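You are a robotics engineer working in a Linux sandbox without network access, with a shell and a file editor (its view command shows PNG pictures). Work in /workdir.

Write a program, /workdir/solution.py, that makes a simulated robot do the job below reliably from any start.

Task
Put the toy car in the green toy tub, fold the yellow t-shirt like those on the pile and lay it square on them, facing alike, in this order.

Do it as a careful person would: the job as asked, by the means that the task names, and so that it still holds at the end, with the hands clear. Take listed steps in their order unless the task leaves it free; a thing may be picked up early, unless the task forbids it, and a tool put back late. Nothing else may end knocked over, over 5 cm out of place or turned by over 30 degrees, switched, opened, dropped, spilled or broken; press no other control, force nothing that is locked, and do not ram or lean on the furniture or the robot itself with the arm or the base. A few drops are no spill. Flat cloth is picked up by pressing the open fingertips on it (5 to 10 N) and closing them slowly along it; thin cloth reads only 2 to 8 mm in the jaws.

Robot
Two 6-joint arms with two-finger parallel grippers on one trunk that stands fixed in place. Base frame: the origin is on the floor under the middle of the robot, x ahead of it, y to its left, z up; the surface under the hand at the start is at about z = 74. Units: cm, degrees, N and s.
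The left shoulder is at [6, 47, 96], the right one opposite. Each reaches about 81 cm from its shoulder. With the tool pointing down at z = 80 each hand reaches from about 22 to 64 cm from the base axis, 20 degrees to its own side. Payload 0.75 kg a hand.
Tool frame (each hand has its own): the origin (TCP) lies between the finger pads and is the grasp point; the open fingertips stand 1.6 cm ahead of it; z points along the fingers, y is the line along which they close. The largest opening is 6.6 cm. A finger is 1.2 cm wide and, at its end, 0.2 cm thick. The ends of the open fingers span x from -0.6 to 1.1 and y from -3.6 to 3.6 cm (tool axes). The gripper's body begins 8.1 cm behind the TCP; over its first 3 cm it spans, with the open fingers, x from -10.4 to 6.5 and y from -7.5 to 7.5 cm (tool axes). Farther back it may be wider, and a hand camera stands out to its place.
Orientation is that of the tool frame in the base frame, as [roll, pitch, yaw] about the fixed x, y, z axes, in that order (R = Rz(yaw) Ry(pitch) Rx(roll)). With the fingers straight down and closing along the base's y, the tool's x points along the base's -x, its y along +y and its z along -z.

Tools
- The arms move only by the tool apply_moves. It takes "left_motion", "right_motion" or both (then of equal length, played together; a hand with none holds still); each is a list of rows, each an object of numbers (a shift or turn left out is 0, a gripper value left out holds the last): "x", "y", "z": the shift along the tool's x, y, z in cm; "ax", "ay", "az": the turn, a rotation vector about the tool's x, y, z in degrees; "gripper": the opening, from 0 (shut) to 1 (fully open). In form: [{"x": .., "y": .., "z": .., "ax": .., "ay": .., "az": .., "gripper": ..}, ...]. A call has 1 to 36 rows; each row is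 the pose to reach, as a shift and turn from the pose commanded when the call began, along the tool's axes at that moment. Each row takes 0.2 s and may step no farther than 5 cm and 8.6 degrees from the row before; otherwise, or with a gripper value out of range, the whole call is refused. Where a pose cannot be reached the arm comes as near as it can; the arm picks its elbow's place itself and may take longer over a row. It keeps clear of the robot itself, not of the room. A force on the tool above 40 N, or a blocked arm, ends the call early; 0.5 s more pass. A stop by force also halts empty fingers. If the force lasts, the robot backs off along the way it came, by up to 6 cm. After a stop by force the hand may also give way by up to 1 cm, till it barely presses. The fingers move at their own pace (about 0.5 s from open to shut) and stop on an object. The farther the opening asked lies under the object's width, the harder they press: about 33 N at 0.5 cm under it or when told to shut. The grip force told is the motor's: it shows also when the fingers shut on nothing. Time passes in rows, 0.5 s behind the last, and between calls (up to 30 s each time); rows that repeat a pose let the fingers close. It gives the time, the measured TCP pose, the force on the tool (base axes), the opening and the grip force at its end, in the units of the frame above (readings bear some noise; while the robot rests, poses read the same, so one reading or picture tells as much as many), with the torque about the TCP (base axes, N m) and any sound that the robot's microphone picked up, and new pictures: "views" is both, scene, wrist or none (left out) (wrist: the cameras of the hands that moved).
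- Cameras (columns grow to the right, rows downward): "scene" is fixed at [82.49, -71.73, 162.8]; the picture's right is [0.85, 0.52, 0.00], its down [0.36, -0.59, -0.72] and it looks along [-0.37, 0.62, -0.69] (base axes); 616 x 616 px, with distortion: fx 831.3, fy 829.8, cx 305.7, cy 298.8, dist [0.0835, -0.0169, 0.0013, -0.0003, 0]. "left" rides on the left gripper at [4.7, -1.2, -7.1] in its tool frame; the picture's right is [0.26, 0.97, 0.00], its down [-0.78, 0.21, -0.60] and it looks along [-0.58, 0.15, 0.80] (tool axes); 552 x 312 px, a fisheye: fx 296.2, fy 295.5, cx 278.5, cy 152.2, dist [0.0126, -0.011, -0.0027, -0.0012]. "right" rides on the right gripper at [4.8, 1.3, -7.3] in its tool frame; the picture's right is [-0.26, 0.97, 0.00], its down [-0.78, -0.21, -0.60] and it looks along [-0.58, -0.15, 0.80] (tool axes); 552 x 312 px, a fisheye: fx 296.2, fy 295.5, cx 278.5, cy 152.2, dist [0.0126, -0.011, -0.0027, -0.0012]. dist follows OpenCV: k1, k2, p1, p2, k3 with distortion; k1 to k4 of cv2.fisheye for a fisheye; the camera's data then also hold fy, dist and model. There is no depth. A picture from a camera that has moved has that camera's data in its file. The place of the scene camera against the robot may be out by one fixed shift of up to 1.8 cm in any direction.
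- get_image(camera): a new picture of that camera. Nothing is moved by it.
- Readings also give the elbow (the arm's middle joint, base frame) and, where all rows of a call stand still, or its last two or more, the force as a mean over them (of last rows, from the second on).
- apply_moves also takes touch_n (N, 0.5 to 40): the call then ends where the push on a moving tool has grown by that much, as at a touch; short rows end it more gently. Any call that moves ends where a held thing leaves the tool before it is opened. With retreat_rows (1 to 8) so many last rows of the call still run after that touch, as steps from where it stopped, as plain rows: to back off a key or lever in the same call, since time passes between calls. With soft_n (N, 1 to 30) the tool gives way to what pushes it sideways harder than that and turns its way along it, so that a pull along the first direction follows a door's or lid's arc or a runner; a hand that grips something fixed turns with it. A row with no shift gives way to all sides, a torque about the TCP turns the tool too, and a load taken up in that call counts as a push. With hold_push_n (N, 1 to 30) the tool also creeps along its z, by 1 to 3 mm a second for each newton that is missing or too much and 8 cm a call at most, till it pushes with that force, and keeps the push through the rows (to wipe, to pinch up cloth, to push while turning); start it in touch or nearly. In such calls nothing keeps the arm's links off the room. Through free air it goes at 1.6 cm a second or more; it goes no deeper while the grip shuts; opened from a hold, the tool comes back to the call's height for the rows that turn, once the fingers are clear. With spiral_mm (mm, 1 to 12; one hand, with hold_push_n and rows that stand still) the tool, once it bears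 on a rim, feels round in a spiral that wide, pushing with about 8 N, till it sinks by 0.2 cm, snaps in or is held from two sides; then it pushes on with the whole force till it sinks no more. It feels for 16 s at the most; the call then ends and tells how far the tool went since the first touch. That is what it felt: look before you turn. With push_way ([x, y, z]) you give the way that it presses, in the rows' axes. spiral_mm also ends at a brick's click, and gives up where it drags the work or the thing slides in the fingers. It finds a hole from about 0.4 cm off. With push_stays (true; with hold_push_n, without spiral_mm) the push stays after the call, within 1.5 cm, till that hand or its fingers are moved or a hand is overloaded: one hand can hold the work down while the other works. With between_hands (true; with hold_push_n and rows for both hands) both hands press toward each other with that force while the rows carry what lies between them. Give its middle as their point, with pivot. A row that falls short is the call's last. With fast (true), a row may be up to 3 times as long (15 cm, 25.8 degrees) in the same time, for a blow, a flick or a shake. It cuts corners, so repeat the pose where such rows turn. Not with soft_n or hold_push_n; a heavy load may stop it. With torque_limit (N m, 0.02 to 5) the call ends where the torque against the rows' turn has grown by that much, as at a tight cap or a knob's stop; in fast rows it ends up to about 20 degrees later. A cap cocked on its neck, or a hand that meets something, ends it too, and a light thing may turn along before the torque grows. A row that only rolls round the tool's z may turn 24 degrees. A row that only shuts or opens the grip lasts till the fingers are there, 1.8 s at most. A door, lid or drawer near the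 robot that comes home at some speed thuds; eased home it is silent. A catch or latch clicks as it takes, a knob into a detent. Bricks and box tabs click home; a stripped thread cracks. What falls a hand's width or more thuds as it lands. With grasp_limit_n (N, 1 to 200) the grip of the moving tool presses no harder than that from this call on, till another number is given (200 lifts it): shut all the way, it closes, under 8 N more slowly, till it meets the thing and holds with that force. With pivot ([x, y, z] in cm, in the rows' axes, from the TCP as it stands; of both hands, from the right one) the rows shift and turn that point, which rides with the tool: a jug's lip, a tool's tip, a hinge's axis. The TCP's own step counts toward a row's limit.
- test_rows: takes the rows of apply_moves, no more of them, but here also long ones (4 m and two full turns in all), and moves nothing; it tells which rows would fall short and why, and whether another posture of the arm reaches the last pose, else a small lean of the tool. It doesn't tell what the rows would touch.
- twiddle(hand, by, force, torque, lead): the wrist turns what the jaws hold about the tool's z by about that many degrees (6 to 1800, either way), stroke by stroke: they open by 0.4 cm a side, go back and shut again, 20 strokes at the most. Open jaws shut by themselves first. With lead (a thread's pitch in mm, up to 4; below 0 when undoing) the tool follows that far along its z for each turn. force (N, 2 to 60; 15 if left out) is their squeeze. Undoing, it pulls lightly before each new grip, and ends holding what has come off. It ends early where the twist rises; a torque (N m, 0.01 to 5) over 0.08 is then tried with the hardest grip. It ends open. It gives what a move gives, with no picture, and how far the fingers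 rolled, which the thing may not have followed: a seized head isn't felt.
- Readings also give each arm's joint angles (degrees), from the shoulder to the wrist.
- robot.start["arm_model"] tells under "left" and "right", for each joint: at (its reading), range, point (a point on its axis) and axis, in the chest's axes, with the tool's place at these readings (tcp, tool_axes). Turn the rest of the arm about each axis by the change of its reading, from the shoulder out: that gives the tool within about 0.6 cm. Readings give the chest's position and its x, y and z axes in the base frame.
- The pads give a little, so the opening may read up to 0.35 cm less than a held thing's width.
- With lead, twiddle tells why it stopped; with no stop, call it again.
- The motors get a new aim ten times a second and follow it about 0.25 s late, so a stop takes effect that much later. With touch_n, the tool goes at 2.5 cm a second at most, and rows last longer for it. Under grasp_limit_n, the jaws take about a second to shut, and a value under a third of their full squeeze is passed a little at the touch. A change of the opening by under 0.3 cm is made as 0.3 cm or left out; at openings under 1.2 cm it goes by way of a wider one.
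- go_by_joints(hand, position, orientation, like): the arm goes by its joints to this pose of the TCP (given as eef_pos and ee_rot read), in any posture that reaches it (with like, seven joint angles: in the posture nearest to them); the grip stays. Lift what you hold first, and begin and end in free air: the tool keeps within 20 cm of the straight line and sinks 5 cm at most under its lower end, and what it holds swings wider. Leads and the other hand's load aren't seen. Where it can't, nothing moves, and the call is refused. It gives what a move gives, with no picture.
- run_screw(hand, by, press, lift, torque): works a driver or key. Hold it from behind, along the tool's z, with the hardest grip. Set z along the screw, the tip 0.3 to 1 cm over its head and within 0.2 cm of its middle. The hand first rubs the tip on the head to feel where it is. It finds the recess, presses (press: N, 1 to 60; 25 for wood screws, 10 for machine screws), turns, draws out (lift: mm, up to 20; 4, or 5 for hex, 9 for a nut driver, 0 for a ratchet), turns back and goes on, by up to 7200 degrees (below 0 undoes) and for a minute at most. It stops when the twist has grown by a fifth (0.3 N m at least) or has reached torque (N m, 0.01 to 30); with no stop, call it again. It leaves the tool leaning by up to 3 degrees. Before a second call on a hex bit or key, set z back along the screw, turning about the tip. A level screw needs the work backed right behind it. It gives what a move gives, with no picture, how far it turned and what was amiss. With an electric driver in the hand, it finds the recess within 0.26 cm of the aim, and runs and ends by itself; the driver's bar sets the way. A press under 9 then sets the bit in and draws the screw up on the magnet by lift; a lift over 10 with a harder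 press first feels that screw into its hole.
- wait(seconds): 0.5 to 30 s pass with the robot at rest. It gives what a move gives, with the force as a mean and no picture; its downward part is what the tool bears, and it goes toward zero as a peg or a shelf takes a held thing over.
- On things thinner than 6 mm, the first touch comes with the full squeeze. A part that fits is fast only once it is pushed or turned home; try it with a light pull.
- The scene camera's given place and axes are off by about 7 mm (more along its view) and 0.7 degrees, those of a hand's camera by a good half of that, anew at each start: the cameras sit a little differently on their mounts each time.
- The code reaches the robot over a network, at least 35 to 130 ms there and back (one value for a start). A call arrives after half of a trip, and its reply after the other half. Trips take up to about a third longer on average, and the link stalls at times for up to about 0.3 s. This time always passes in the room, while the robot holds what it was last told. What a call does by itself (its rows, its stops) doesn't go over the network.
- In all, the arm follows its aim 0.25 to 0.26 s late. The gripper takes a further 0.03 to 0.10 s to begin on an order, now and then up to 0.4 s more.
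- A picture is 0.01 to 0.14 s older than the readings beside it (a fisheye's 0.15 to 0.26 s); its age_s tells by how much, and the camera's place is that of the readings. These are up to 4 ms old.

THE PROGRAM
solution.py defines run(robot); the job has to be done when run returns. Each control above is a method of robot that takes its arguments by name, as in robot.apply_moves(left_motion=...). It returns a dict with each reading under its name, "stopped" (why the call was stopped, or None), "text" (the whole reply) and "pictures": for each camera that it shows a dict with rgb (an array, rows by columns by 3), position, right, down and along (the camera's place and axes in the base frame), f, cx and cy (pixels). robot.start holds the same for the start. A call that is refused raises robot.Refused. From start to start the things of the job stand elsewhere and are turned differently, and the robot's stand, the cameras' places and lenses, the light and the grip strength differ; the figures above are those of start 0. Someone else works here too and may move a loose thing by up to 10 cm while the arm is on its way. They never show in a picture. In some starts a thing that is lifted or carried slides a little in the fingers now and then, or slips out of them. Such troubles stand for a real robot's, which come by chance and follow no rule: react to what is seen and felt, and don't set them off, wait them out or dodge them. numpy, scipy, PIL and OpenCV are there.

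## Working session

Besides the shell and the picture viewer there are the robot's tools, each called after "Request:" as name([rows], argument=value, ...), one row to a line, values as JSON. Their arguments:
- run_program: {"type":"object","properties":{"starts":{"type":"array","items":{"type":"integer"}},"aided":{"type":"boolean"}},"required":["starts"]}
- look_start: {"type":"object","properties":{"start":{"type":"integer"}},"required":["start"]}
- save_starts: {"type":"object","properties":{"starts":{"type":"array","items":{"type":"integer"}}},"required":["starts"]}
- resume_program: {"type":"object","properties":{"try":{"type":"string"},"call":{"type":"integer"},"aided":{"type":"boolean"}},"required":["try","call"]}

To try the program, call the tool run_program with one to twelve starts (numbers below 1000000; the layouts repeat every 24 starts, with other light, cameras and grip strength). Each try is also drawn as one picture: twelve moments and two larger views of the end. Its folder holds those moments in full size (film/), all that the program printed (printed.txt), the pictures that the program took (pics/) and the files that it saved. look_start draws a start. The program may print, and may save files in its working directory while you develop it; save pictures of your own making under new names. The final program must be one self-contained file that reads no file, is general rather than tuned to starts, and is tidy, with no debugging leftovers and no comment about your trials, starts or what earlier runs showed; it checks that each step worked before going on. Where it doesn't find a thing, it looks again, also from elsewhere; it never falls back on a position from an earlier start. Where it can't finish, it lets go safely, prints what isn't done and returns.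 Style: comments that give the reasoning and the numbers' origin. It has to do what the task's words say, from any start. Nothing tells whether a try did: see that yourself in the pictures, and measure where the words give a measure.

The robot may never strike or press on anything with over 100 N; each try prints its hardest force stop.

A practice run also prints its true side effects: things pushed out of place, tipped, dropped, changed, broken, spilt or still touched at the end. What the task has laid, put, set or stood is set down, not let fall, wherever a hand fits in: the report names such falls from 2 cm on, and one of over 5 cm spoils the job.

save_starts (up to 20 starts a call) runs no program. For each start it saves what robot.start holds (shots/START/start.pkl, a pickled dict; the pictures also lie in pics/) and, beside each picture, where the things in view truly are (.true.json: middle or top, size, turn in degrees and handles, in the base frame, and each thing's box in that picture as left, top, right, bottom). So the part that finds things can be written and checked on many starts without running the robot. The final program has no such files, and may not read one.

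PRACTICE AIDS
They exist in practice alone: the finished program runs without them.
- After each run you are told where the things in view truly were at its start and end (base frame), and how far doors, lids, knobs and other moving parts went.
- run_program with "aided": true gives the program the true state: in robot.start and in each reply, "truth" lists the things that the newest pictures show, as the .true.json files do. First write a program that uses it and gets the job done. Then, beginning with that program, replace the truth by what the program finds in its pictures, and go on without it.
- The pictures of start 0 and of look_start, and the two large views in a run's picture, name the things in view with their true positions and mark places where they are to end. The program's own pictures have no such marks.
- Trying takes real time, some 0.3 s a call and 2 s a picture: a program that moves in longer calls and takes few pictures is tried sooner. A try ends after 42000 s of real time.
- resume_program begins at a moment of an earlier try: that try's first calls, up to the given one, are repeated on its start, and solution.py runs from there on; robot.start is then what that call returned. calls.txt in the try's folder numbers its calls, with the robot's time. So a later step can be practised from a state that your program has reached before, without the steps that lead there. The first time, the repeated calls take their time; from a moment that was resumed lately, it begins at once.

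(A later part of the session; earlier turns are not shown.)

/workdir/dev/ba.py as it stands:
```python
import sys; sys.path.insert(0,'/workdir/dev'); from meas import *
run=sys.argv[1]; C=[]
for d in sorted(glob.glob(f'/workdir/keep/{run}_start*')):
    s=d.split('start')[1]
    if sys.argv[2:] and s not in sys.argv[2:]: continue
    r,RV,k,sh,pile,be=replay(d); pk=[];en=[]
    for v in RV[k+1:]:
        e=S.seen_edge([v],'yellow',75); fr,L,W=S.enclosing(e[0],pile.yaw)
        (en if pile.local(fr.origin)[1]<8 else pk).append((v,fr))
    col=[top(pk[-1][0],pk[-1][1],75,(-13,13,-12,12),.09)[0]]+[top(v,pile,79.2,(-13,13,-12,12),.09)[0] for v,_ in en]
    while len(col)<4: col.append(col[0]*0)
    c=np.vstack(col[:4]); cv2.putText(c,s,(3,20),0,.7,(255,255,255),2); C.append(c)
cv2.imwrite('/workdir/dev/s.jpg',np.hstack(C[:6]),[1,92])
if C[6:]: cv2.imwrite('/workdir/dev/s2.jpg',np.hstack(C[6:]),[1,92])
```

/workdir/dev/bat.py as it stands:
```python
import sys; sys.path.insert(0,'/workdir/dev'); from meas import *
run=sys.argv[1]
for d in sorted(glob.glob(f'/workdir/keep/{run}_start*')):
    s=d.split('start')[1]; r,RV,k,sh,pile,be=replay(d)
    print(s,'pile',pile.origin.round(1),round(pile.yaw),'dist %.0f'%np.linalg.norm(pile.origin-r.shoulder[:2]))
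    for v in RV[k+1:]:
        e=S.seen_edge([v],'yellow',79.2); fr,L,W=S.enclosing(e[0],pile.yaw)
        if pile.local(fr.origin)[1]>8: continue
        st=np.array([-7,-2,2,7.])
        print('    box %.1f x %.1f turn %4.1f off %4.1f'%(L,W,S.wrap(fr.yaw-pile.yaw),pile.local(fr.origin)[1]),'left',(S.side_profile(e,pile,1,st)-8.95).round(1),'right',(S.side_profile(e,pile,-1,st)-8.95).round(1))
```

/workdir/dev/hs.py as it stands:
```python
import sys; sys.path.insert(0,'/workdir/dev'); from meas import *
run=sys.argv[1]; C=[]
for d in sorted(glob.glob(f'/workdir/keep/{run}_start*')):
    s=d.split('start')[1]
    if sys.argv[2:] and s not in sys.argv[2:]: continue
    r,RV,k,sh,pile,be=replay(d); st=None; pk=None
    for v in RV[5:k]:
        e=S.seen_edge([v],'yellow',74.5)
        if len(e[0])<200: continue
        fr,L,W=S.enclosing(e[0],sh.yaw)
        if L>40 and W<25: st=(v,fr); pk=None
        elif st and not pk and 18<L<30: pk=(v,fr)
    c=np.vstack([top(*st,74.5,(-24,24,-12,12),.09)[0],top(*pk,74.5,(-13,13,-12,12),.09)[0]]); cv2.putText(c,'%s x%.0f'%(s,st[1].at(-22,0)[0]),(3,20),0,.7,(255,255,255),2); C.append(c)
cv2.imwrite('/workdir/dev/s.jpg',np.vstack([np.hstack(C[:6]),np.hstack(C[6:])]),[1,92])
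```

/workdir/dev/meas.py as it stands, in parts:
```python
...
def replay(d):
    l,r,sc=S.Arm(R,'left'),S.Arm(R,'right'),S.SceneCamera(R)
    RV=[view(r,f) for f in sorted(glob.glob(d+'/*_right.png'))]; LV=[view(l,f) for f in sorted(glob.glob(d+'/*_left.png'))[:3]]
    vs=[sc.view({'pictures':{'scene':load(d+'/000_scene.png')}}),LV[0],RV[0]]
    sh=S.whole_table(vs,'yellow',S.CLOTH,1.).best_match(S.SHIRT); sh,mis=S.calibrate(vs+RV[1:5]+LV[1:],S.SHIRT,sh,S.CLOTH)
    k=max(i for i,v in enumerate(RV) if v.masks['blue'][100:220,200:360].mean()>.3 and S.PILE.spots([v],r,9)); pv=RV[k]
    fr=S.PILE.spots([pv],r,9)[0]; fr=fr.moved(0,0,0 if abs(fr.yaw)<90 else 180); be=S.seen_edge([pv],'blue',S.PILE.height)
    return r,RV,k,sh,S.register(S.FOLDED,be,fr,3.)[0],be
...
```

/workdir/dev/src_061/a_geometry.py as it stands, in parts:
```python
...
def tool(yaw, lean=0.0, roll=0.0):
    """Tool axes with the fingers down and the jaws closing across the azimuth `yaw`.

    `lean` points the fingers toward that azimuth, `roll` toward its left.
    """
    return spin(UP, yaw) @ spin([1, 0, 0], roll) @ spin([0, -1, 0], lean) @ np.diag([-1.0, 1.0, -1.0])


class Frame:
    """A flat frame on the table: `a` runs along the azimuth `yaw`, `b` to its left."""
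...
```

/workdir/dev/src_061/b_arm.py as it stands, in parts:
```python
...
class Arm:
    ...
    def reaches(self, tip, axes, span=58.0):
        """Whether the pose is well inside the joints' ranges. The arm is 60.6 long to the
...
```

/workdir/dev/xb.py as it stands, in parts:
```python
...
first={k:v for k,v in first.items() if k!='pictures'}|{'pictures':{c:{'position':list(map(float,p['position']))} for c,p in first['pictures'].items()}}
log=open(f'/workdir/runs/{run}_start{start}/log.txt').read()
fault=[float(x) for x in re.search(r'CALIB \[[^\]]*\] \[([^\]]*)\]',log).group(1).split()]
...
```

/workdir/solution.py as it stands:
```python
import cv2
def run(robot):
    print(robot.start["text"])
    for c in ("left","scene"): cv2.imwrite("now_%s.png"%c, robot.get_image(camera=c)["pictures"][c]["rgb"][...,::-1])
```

```bash
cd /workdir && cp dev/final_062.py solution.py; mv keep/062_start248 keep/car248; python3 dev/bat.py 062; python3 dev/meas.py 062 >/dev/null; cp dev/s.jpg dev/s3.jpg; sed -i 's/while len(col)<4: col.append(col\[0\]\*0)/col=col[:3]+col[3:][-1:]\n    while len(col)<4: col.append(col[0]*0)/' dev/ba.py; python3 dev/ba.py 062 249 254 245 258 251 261
```

```text
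244 pile [ 49.5 -59.1] -5 dist 45
    box 21.4 x 18.6 turn  0.5 off  0.8 left [1.  1.  1.1 1. ] right [-0.7 -1.1 -0.8 -1.1]
    box 22.0 x 18.4 turn -2.5 off  0.1 left [ 0.6  0.3  0.2 -0. ] right [-0.3 -0.1  0.2  0.1]
245 pile [ 50.6 -63.1] 19 dist 47
    box 21.6 x 18.1 turn -3.0 off  0.8 left [0.1 0.2 0.5 0.6] right [-1.5 -1.3 -0.8 -0.5]
    box 22.0 x 18.3 turn -3.5 off  0.0 left [-0.4 -0.5 -0.1 -0.2] right [-0.9 -0.6 -0.   0.5]
247 pile [ 57.1 -56.3] 5 dist 52
    box 21.4 x 18.7 turn -4.0 off -0.1 left [ 0.5  0.3  0.1 -0.1] right [-0.4  0.3  0.6 -0.3]
    box 21.6 x 18.2 turn -4.5 off -0.4 left [ 0.2 -0.  -0.4 -0.8] right [-0.3  0.4  0.7  0.1]
249 pile [ 43.1 -59.9] -12 dist 39
    box 21.3 x 17.5 turn -2.0 off  1.0 left [0.7 0.6 0.6 0.6] right [-1.7 -1.6 -1.2 -2.5]
    box 21.4 x 17.2 turn -6.0 off -0.3 left [ 0.2 -0.4 -1.1 -1.3] right [-0.9 -0.3 -0.1 -1.8]
251 pile [ 47.9 -73.7] 28 dist 50
    box 21.2 x 18.1 turn  2.0 off -1.3 left [-2.7 -2.1 -1.5 -1. ] right [-8.1 -9.8 -8.9  1.2]
253 pile [ 41.1 -63.7] 16 dist 39
    box 21.6 x 18.9 turn -3.0 off  0.3 left [-0.2  0.   0.3  0.4] right [-0.8  0.   0.1  0.1]
    box 21.7 x 18.9 turn -3.5 off -0.1 left [-0.4 -0.4 -0.1  0. ] right [-0.5  0.3  0.4  0.8]
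254 pile [ 49.8 -62.2] 13 dist 46
    box 21.2 x 18.7 turn  6.5 off  2.1 left [1.3 2.3 2.8 2.8] right [-0.9 -1.6 -2.  -2.8]
    box 21.2 x 18.6 turn  6.5 off  2.0 left [1.3 2.2 2.7 2.9] right [-0.9 -1.5 -1.9 -2.4]
    box 21.6 x 18.7 turn  7.5 off  1.7 left [1.1 1.9 2.5 2.7] right [-0.9 -1.3 -1.4 -2.3]
    box 22.1 x 19.1 turn  2.5 off  1.6 left [0.9 1.6 2.2 2.3] right [-0.8 -1.1 -1.1 -2.1]
    box 22.7 x 19.5 turn  5.5 off  1.4 left [0.9 1.6 2.3 1.7] right [-0.8 -0.7 -0.7 -1.9]
258 pile [ 41.9 -60.1] 14 dist 38
    box 21.8 x 18.4 turn -5.5 off  1.0 left [0.9 1.  1.  0.7] right [-2.4 -1.3 -0.6 -1.3]
    box 21.7 x 18.3 turn -6.5 off  0.6 left [0.4 0.4 0.3 0.1] right [-2.  -1.  -0.2 -0.3]
259 pile [ 44.5 -66.9] -13 dist 43
    box 22.8 x 19.4 turn  3.0 off -0.2 left [-0.4  0.2  0.6  0.8] right [0.9 1.  0.  0.2]
    box 22.5 x 19.2 turn  0.5 off -0.7 left [-0.5 -0.3 -0.1 -0. ] right [0.9 1.2 0.5 1. ]
260 pile [ 49.1 -54.1] 4 dist 44
    box 21.4 x 18.7 turn -1.5 off  0.5 left [0.4 0.5 0.7 0.6] right [-1.9 -0.8 -0.1 -0.7]
    box 21.8 x 18.1 turn -2.5 off  0.2 left [ 0.   0.   0.1 -0.1] right [-1.1 -0.5 -0.1  0.1]
261 pile [ 41.4 -54.7] 19 dist 36
    box 21.5 x 18.5 turn -3.0 off -0.1 left [-0.2 -0.2 -0.1 -0.2] right [-0.7  0.1  0.5 -0.3]
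    box 21.9 x 18.2 turn -4.0 off -0.7 left [-0.5 -0.5 -0.7 -1. ] right [-0.6  0.5  0.9  0.3]
```

View /workdir/dev/s3.jpg

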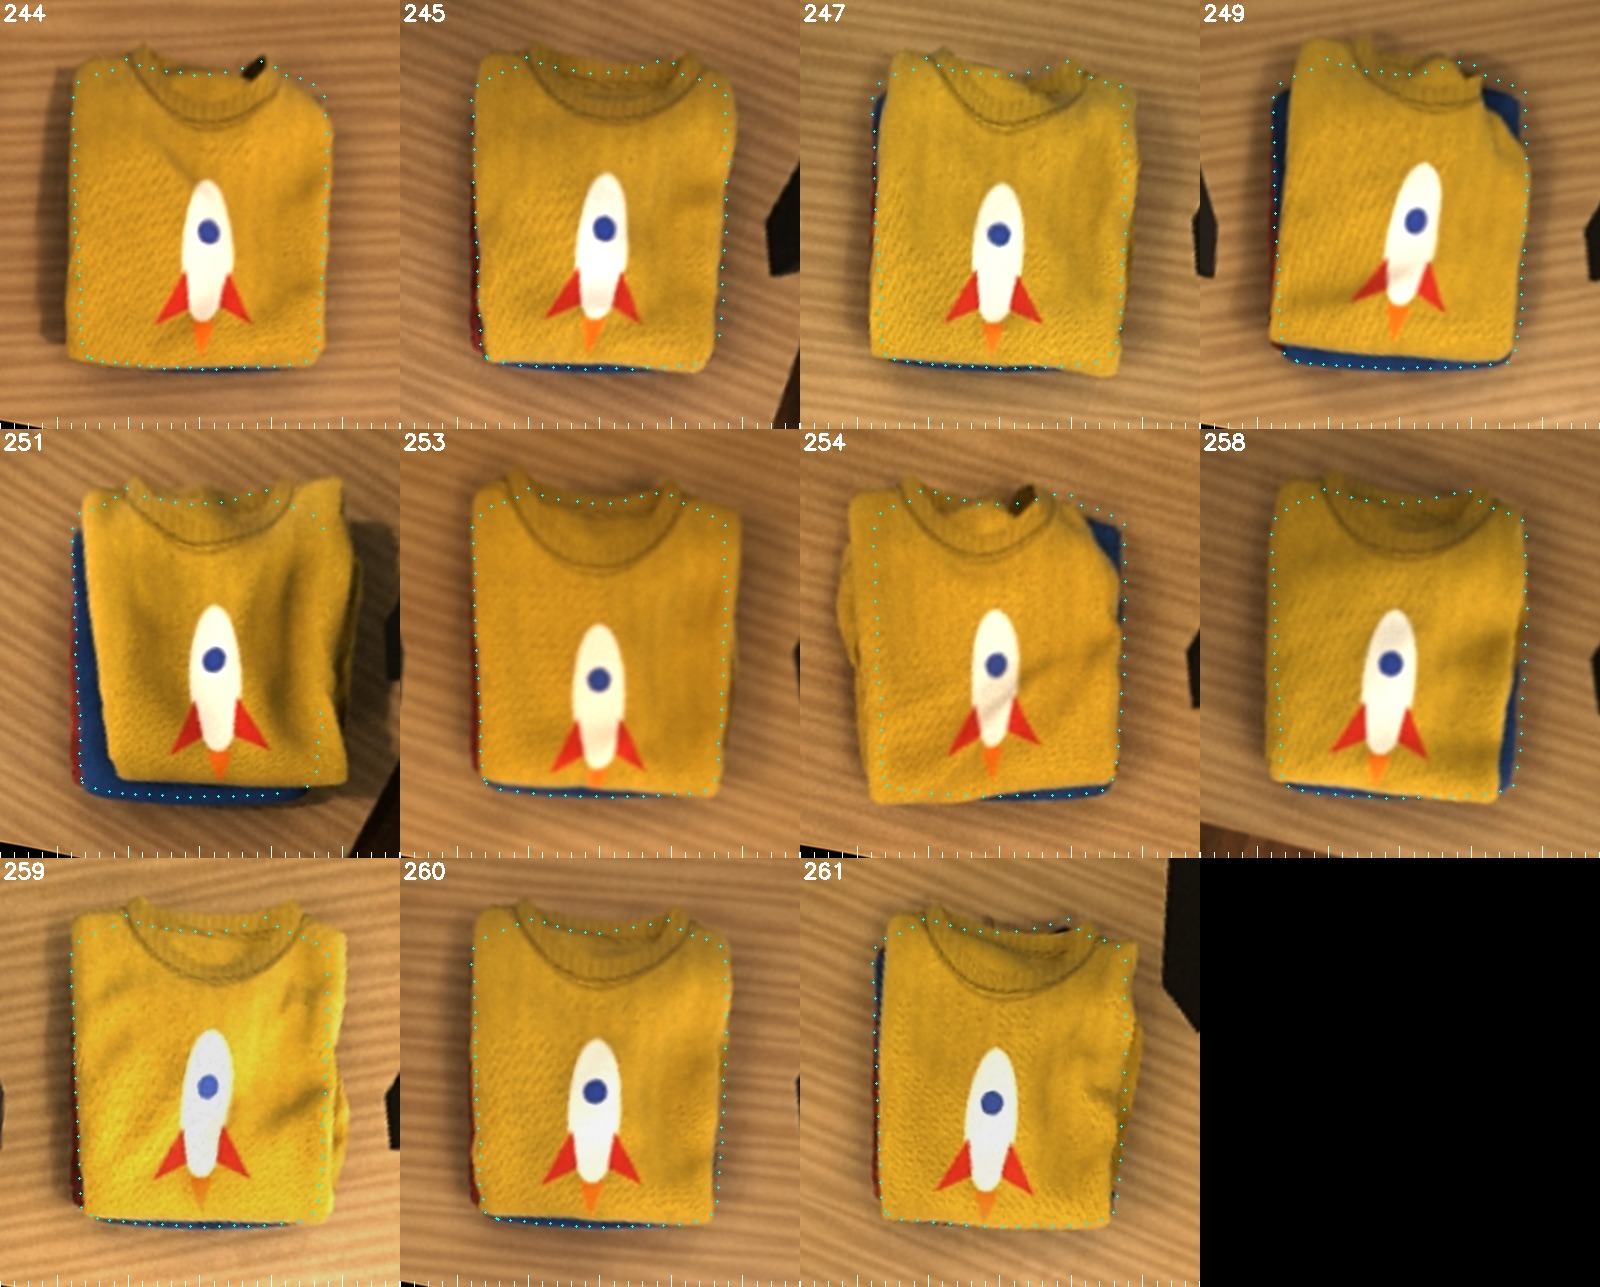

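View /workdir/dev/s.jpg

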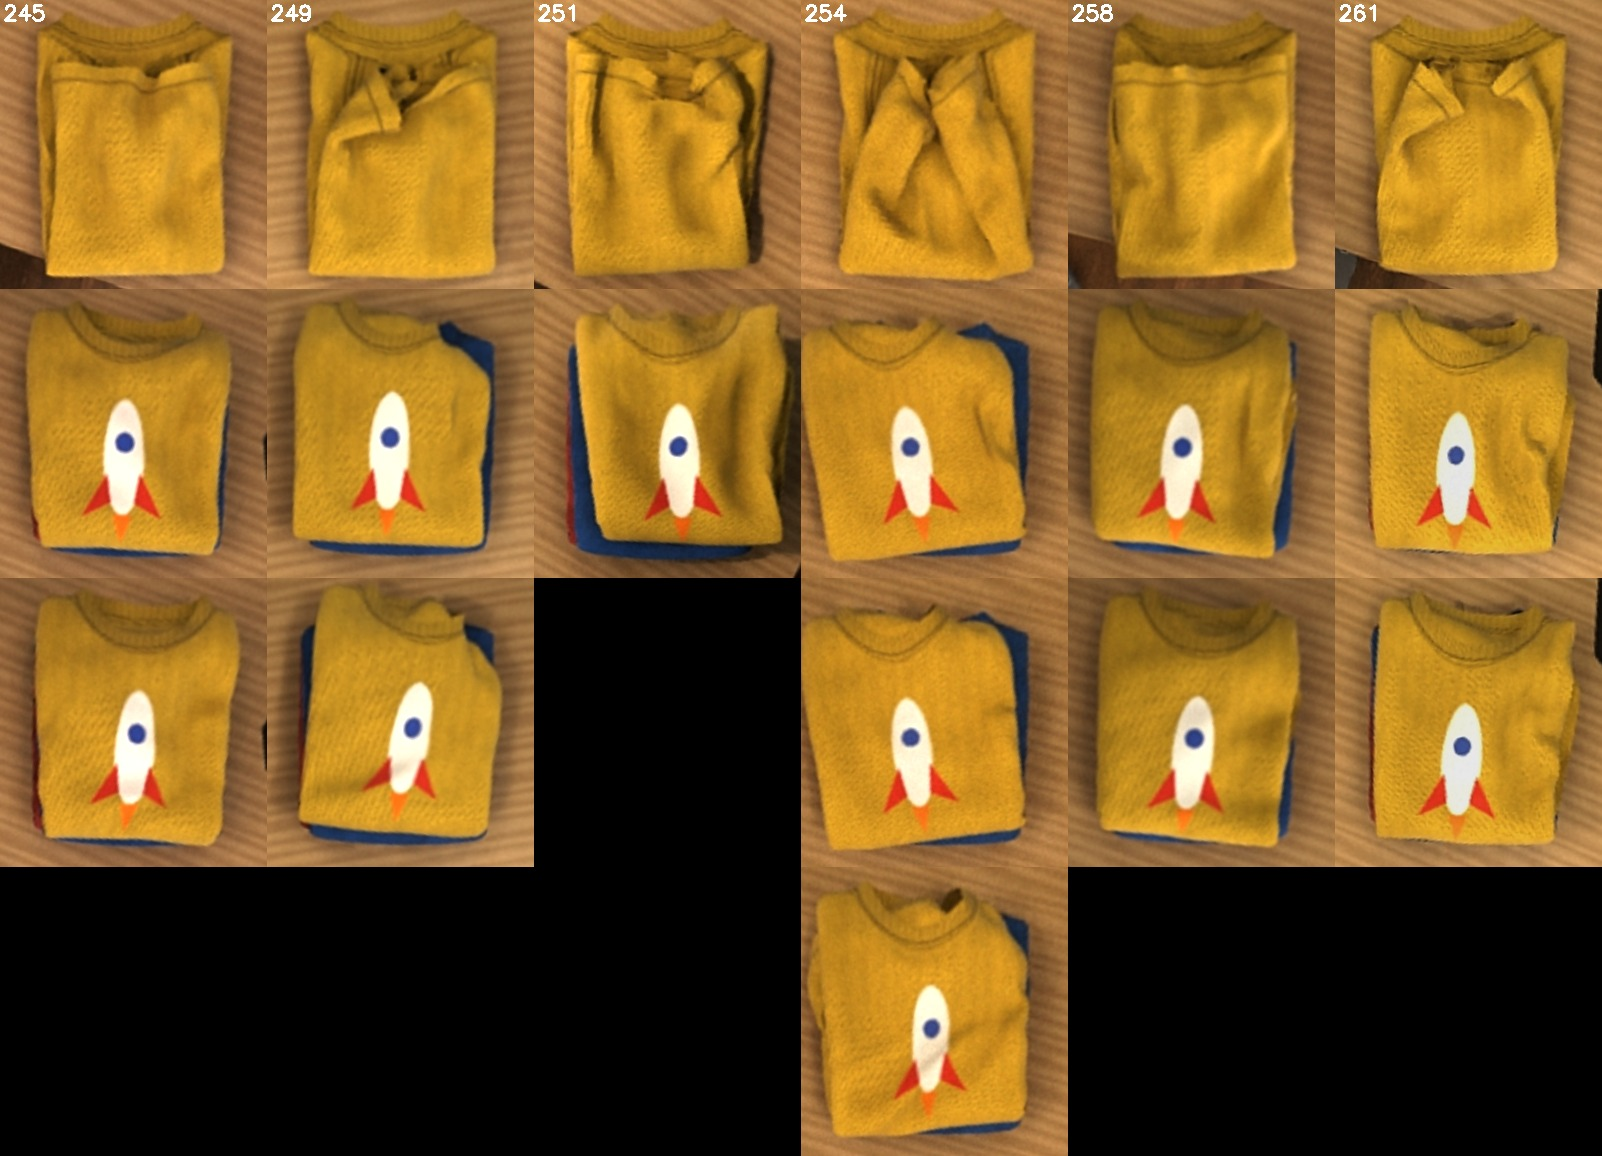

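```bash
cd /workdir; grep -H "^ARCH" runs/05[89]_*/log.txt | sed 's/runs.//; s/.log.txt:ARCH//; s/, -\?[0-9]*, -\?[0-9]*)/)/g'; python3 - <<'E'
import cv2,glob,numpy as np
T=[]
for d in sorted(glob.glob('/workdir/runs/05[89]_*')):
    f=sorted(glob.glob(d+'/top_*_packet.png'))[0]; im=cv2.resize(cv2.imread(f)[35:325,50:310],(195,218),interpolation=cv2.INTER_AREA).astype(float)
    im=np.clip((im/np.percentile(im[...,2],95))**1.3*225,0,255).astype(np.uint8)
    r=[l for l in open(d+'/log.txt') if l.startswith('ARCH')][-1]; r=eval(r[5:])[-1][0]
    cv2.putText(im,'%s r%d'%(d[-3:],r),(3,16),0,.6,(255,255,255),2); T.append((r,im))
T=[t[1] for t in sorted(T,key=lambda t:t[0])]
cv2.imwrite('/workdir/dev/s.jpg',np.vstack([np.hstack(T[i:i+8]) for i in (0,8,16)]))
import sys; sys.path.insert(0,'/workdir/dev'); from meas import *
r=S.Arm(R,'right'); print(r.shoulder,r.hand,r.upper,r.fore)
for yaw in (7,-15,-30,-40,-50,-60,-75):
  for y in (-28,-15,-5):
    x=next((x for x in np.arange(22,45,.5) if r.reaches(S.Frame([x-1.5,y],yaw).at(1.8,0,74.4),S.tool(yaw+90,0,-5))),None)
    if x is None: print(yaw,y,None); continue
    f=S.Frame([x,y],yaw)
    print(yaw,y,x,[next((k for k in range(70,-62,-2) if r.reaches(f.at(a,0,74+h),S.tool(yaw+90,0,k))),None) for a,h in((8,7),(18,14),(28,12),(34,4),(34,3),(40,3))],'collar',f.at(44,0)[:2].round())
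E
```

```text
058_start144 [(-5), (43), (60), (48), (40), (26), (14), (6), (-4)]
058_start145 [(-5), (43), (50), (40), (28), (16), (4), (-2), (-12)]
058_start147 [(-6), (43), (68), (56), (48), (36), (24), (14), (6)]
058_start150 [(-5), (43), (52), (40), (28), (14), (4), (-4), (-12)]
058_start153 [(-5), (43), (56), (44), (36), (24), (12), (4), (-4)]
058_start156 [(-5), (43), (54), (38), (24), (12), (2), (-6), (-14)]
058_start161 [(-5), (43), (52), (42), (30), (18), (8), (0), (-8)]
058_start162 [(-5), (43), (54), (44), (30), (18), (6), (-2), (-10)]
058_start163 [(-5), (43), (58), (46), (34), (22), (10), (2), (-6)]
058_start164 [(-5), (43), (52), (42), (28), (16), (4), (-2), (-12)]
058_start165 [(-5), (43), (58), (46), (30), (18), (6), (-2), (-10)]
058_start167 [(-5), (43), (60), (48), (40), (28), (16), (8), (0)]
059_start168 [(-5), (43), (58), (46), (36), (22), (12), (4), (-6)]
059_start170 [(-5), (43), (54), (42), (34), (24), (12), (4), (-6)]
059_start172 [(-5), (43), (54), (42), (28), (16), (6), (-2), (-10)]
059_start173 [(-5), (43), (54), (42), (28), (16), (6), (-2), (-10)]
059_start175 [(-5), (43), (48), (38), (24), (12), (0), (-6), (-16)]
059_start176 [(-5), (43), (58), (46), (38), (24), (12), (4), (-4)]
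059_start179 [(-5), (43), (58), (46), (38), (30), (18), (10), (0)]
059_start180 [(-5), (43), (56), (44), (30), (16), (6), (-2), (-10)]
059_start181 [(-5), (43), (60), (48), (40), (26), (14), (6), (-2)]
059_start182 [(-5), (43), (50), (38), (26), (14), (2), (-4), (-12)]
059_start184 [(-5), (43), (66), (52), (44), (34), (22), (12), (4)]
059_start190 [(-5), (43), (54), (42), (34), (20), (10), (2), (-6)]
[  6.01 -47.    96.01] 21.574336034021258 30.582911895370593 30.00120830899983
7 -28 27.5 [62, 36, 6, -6, -6, -22] collar [ 71. -23.]
7 -15 27.5 [50, 14, -12, -26, -26, -46] collar [ 71. -10.]
7 -5 27.5 [22, -10, -36, -58, -58, None] collar [71.  0.]
-15 -28 28.0 [70, 48, 20, 6, 6, -10] collar [ 71. -39.]
-15 -15 28.0 [70, 36, 6, -6, -6, -22] collar [ 71. -26.]
-15 -5 28.0 [50, 10, -14, -26, -26, -48] collar [ 71. -16.]
-30 -28 29.0 [70, 56, 32, 16, 16, 0] collar [ 67. -50.]
-30 -15 29.0 [70, 62, 26, 12, 12, -4] collar [ 67. -37.]
-30 -5 29.0 [70, 42, 10, -2, -2, -18] collar [ 67. -27.]
-40 -28 29.0 [70, 66, 48, 28, 28, 12] collar [ 63. -56.]
-40 -15 29.0 [70, 70, 54, 32, 32, 14] collar [ 63. -43.]
-40 -5 29.0 [70, 70, 44, 24, 24, 8] collar [ 63. -33.]
-50 -28 29.0 [70, 70, 58, 44, 44, 26] collar [ 57. -62.]
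-50 -15 29.0 [70, 70, 70, 60, 58, 38] collar [ 57. -49.]
-50 -5 29.0 [70, 70, 70, 64, 62, 40] collar [ 57. -39.]
-60 -28 29.0 [70, 70, 70, 62, 62, 42] collar [ 51. -66.]
-60 -15 29.0 [70, 70, 70, 70, 64, 64] collar [ 51. -53.]
-60 -5 29.0 [70, 70, 70, 70, 64, 64] collar [ 51. -43.]
-75 -28 28.0 [70, 70, 70, 70, 64, 64] collar [ 39. -71.]
-75 -15 28.0 [70, 70, 70, 70, 64, 64] collar [ 39. -58.]
-75 -5 28.0 [70, 70, 70, 70, 64, 64] collar [ 39. -48.]
```

View /workdir/dev/s.jpg

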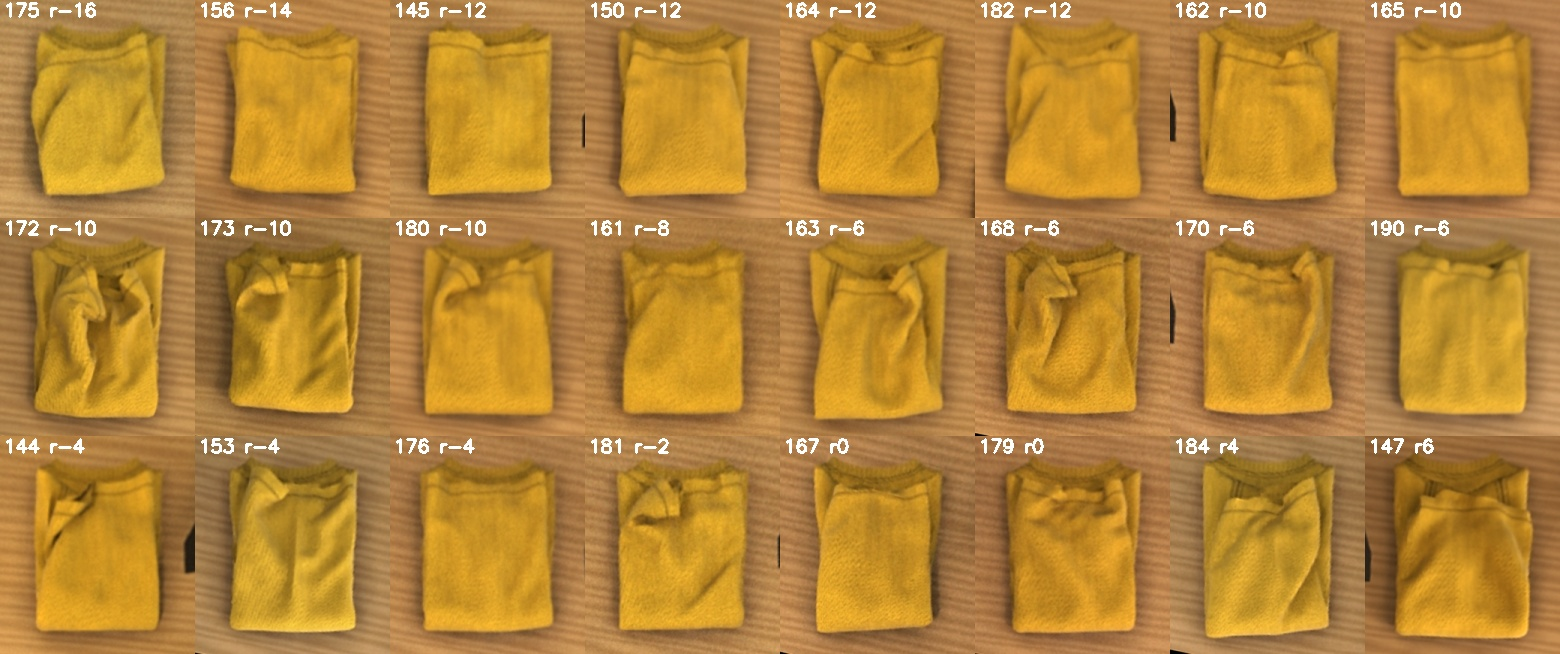

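```bash
cd /workdir && python3 dev/hs.py 062 244 245 247 249 251 253 254 258 259 260 261 2>&1 | tail -1; sed -i "s/^cv2.imwrite('\/workdir\/dev\/s.jpg',np.vstack(\[np.hstack(C\[:6\])/while len(C)<12: C.append(C[0]*0)\n&/" dev/hs.py; python3 dev/hs.py 062; cat > dev/all.py <<'E'
import sys; sys.path.insert(0,'/workdir/dev'); from meas import *
r,RV,k,sh,pile,be=replay('/workdir/keep/'+sys.argv[1]); T=[]
for v in RV[5:k]:
    im=top(v,sh,74.5,(-8,50,-30,26),.17)[0]
    if (v.masks['yellow'].mean()>.1): cv2.putText(im,str(v.n),(3,20),0,.7,(255,255,255),2); T.append(im)
while len(T)%5: T.append(T[0]*0)
cv2.imwrite('/workdir/dev/s2.jpg',np.vstack([np.hstack(T[i:i+5]) for i in range(0,len(T),5)]))
E
python3 dev/all.py 062_start254
```

```text
ValueError: all the input array dimensions except for the concatenation axis must match exactly, but along dimension 1, the array at index 0 has size 1602 and the array at index 1 has size 1335
```

View /workdir/dev/s.jpg

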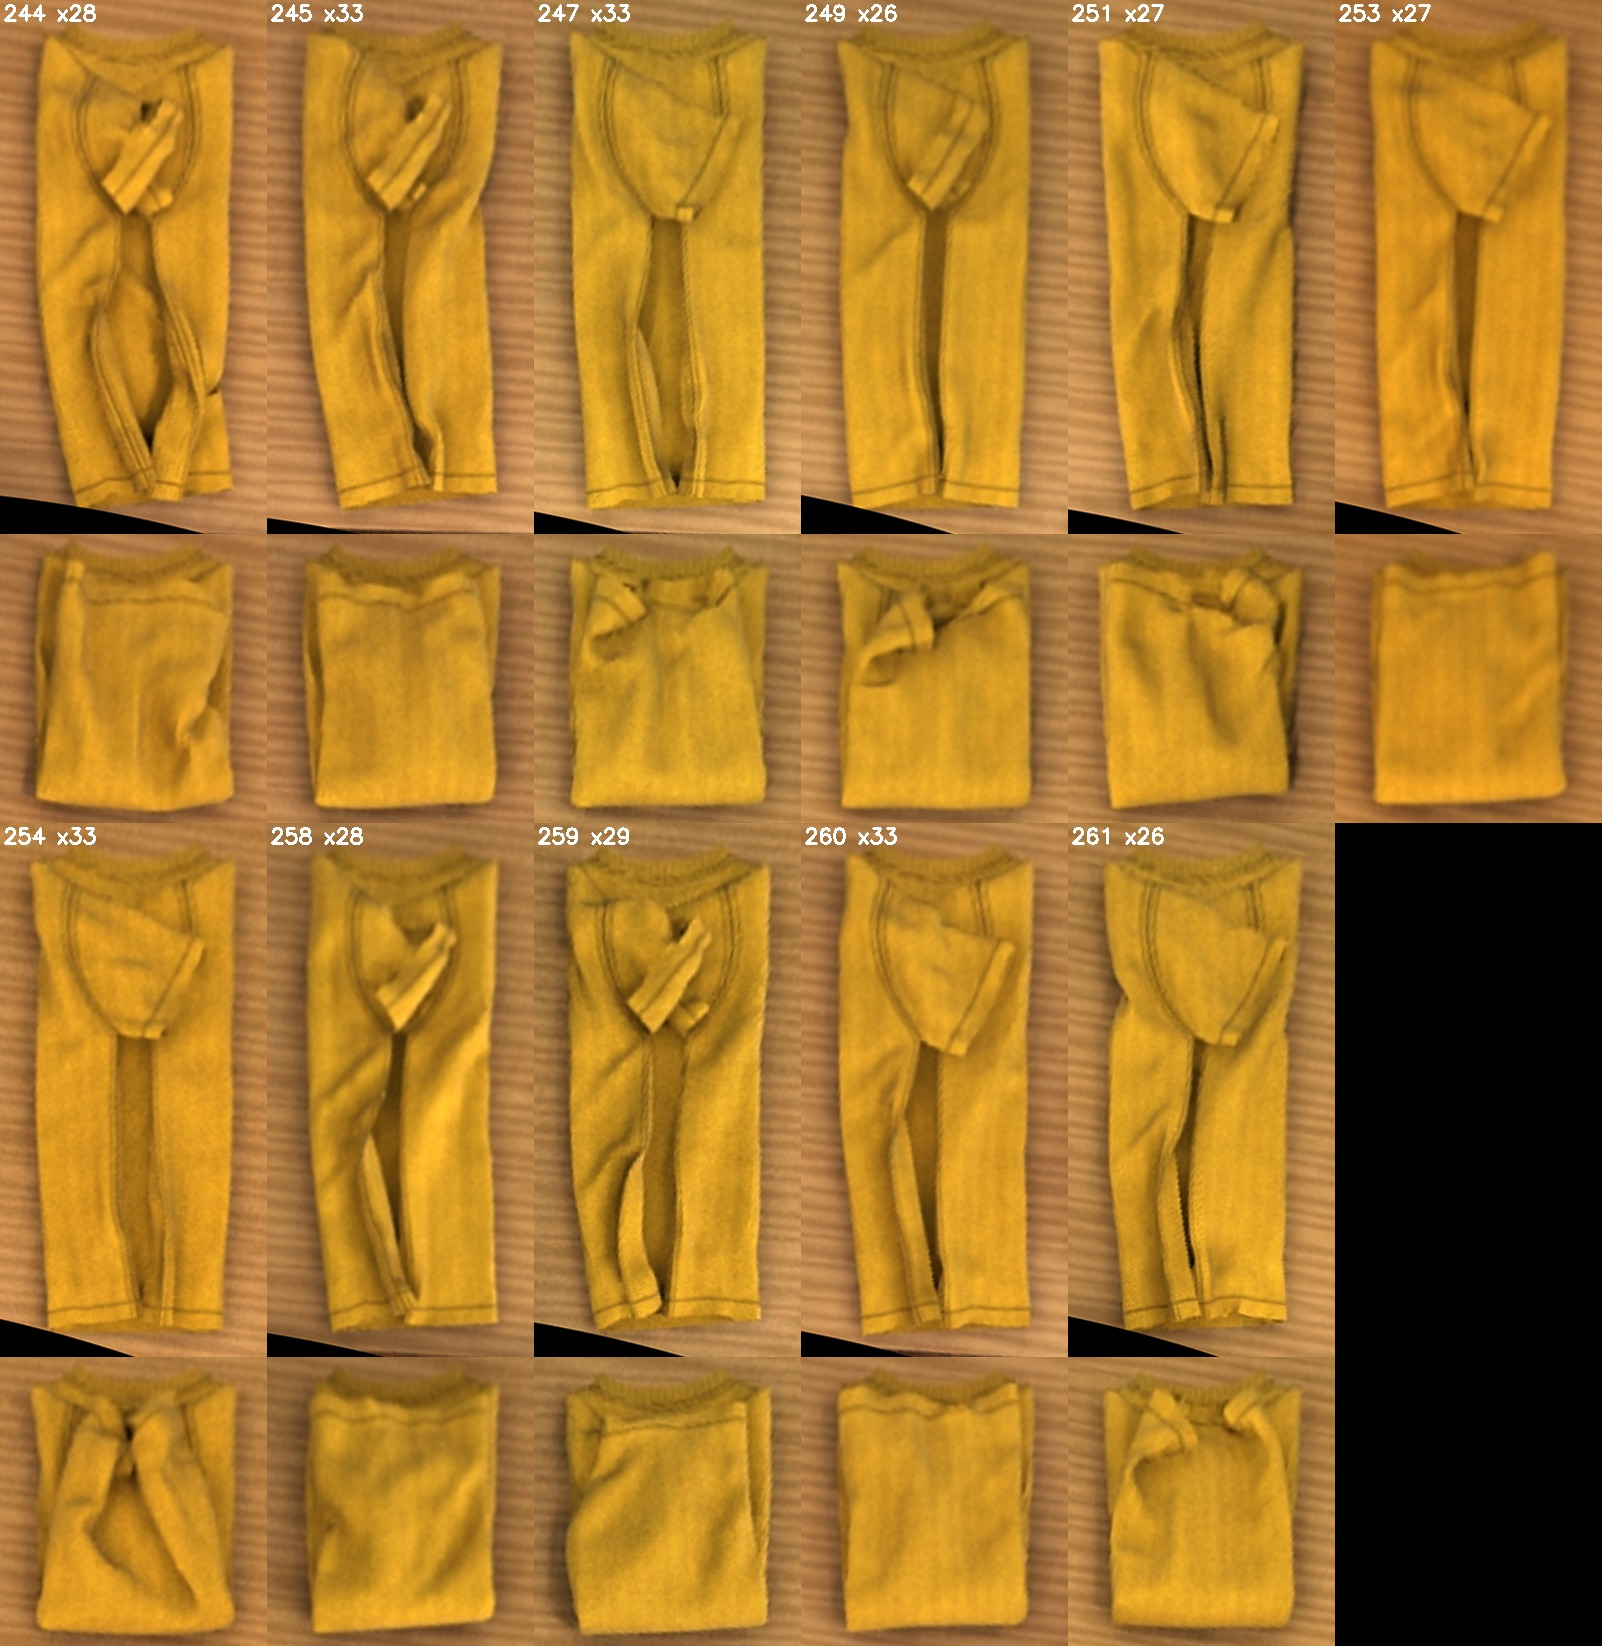

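View /workdir/dev/s2.jpg

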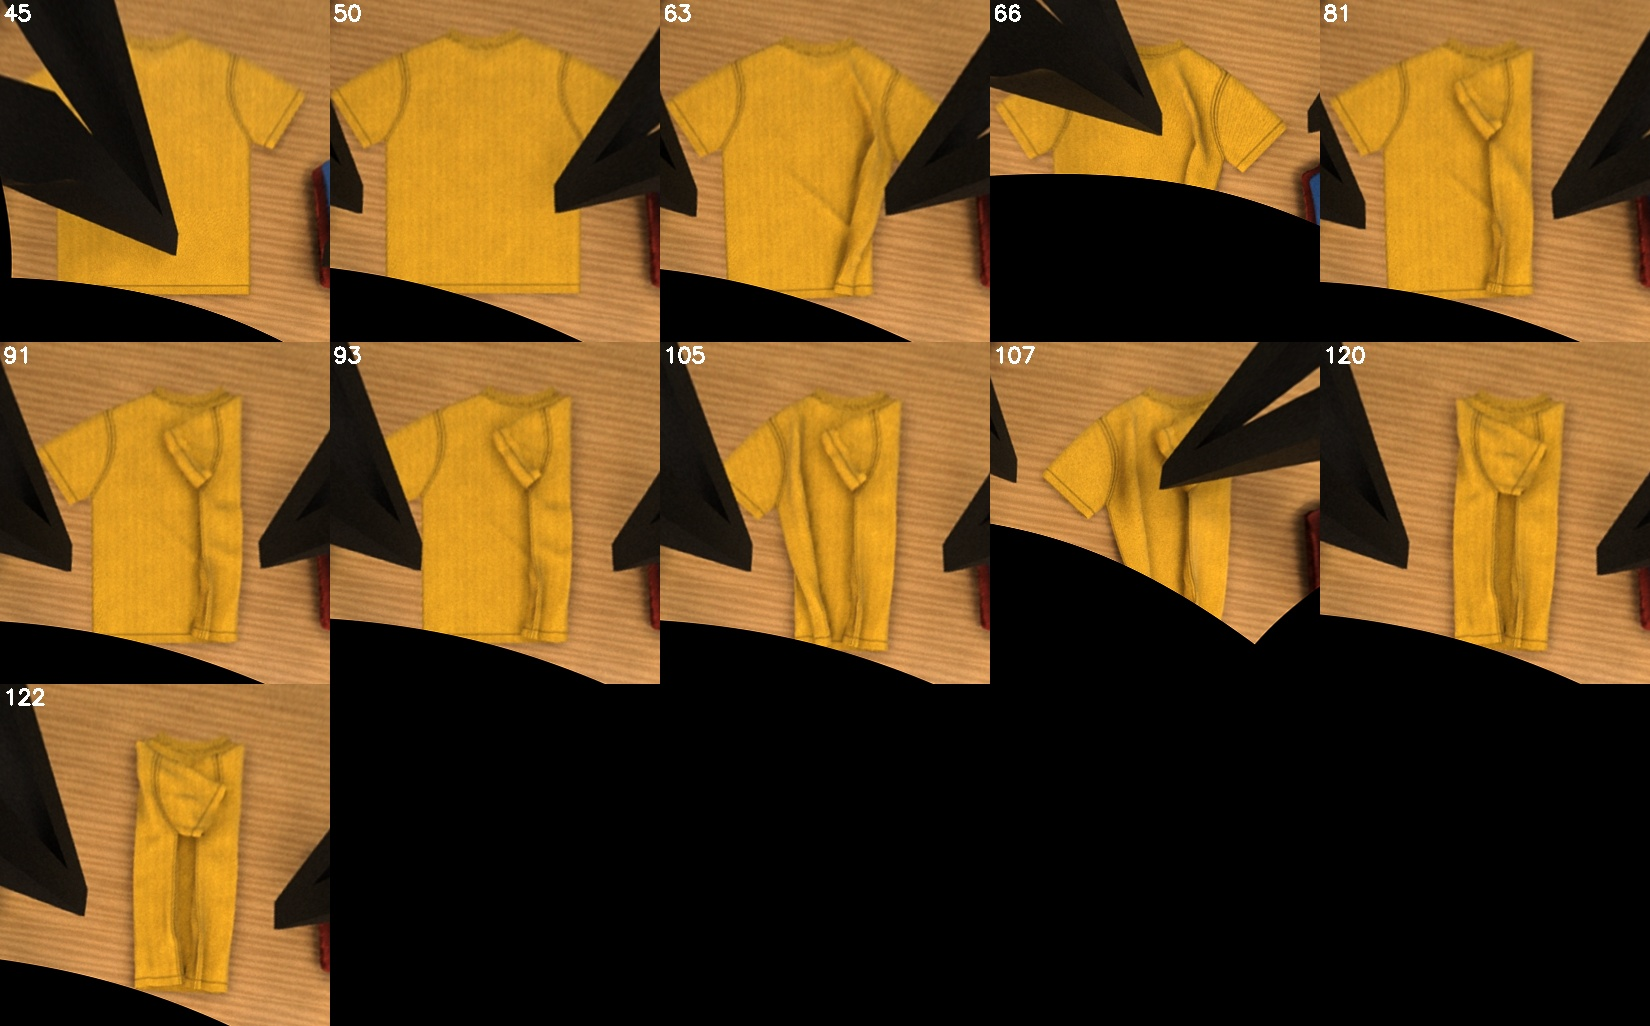

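```bash
cd /workdir && python3 - <<'E'
import cv2,glob,numpy as np,re
T=[]
for d in sorted(glob.glob('/workdir/runs/05[89]_*')):
    L=open(d+'/log.txt').read().split('\n'); i=max(j for j,l in enumerate(L) if l.startswith('ARCH'))
    op=lambda l: re.search(r'op (\S+) (\S+)',l).groups()
    o=[op(l) for l in L[i-3:i+2] if ' op ' in l]; print(d[-3:],o)
    k=sorted(glob.glob(d+'/top_*_packet.png'))[0]; st=[f for f in sorted(glob.glob(d+'/top_*_strip.png')) if f<k][-2]
    a=cv2.resize(cv2.imread(st)[235:335,105:245],(195,140),interpolation=cv2.INTER_CUBIC)
    im=np.vstack([a,cv2.resize(cv2.imread(k)[35:325,50:310],(195,218),interpolation=cv2.INTER_AREA)]).astype(float)
    im=np.clip((im/np.percentile(im[...,2],95))**1.8*225,0,255).astype(np.uint8)
    cv2.putText(im,'%s %s %s'%(d[-3:],o[-2][0],o[-1][0]),(3,16),0,.6,(255,255,255),2); T.append((float(o[-1][0]),im))
T=[t[1] for t in sorted(T,key=lambda t:t[0])]
cv2.imwrite('/workdir/dev/s.jpg',np.vstack([np.hstack(T[i:i+8]) for i in (0,8,16)]))
E
```

```text
144 [('0.68', '4.9'), ('0.68', '5.4'), ('0.46', '32.9')]
145 [('0.49', '30.2'), ('0.45', '30.3'), ('0.42', '30.6')]
147 [('0.3', '25.2'), ('0.3', '25.2'), ('0.3', '25.2')]
150 [('0.65', '24.6'), ('0.63', '24.0'), ('0.49', '19.9')]
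153 [('0.51', '18.1'), ('0.51', '18.2'), ('0.51', '17.7')]
156 [('0.55', '22.4'), ('0.51', '21.9'), ('0.47', '20.7')]
161 [('0.5', '28.1'), ('0.5', '28.2'), ('0.43', '27.8')]
162 [('0.63', '11.6'), ('0.63', '11.6'), ('0.46', '33.6')]
163 [('0.44', '31.2'), ('0.41', '30.8'), ('0.41', '30.9')]
164 [('0.49', '32.7'), ('0.48', '33.5'), ('0.43', '33.4')]
165 [('0.6', '13.1'), ('0.53', '26.0'), ('0.43', '26.0')]
167 [('0.58', '30.0'), ('0.54', '30.2'), ('0.45', '30.5')]
168 [('0.52', '23.8'), ('0.52', '23.2'), ('0.44', '21.1')]
170 [('0.6', '9.5'), ('0.48', '33.3'), ('0.46', '33.2')]
172 [('0.4', '33.3'), ('0.4', '33.3'), ('0.36', '33.2')]
173 [('0.59', '26.5'), ('0.55', '25.7'), ('0.48', '26.0')]
175 [('0.51', '32.7'), ('0.51', '32.6'), ('0.45', '33.1')]
176 [('0.55', '22.4'), ('0.55', '22.2'), ('0.51', '21.5')]
179 [('0.68', '12.1'), ('0.55', '20.7'), ('0.52', '21.2')]
180 [('0.55', '26.2'), ('0.55', '25.8'), ('0.47', '26.0')]
181 [('0.67', '17.9'), ('0.61', '15.7'), ('0.48', '29.6')]
182 [('0.51', '33.3'), ('0.51', '33.2'), ('0.43', '32.8')]
184 [('0.42', '21.8'), ('0.42', '21.7'), ('0.39', '21.6')]
190 [('0.53', '27.0'), ('0.51', '26.8'), ('0.46', '26.9')]
```

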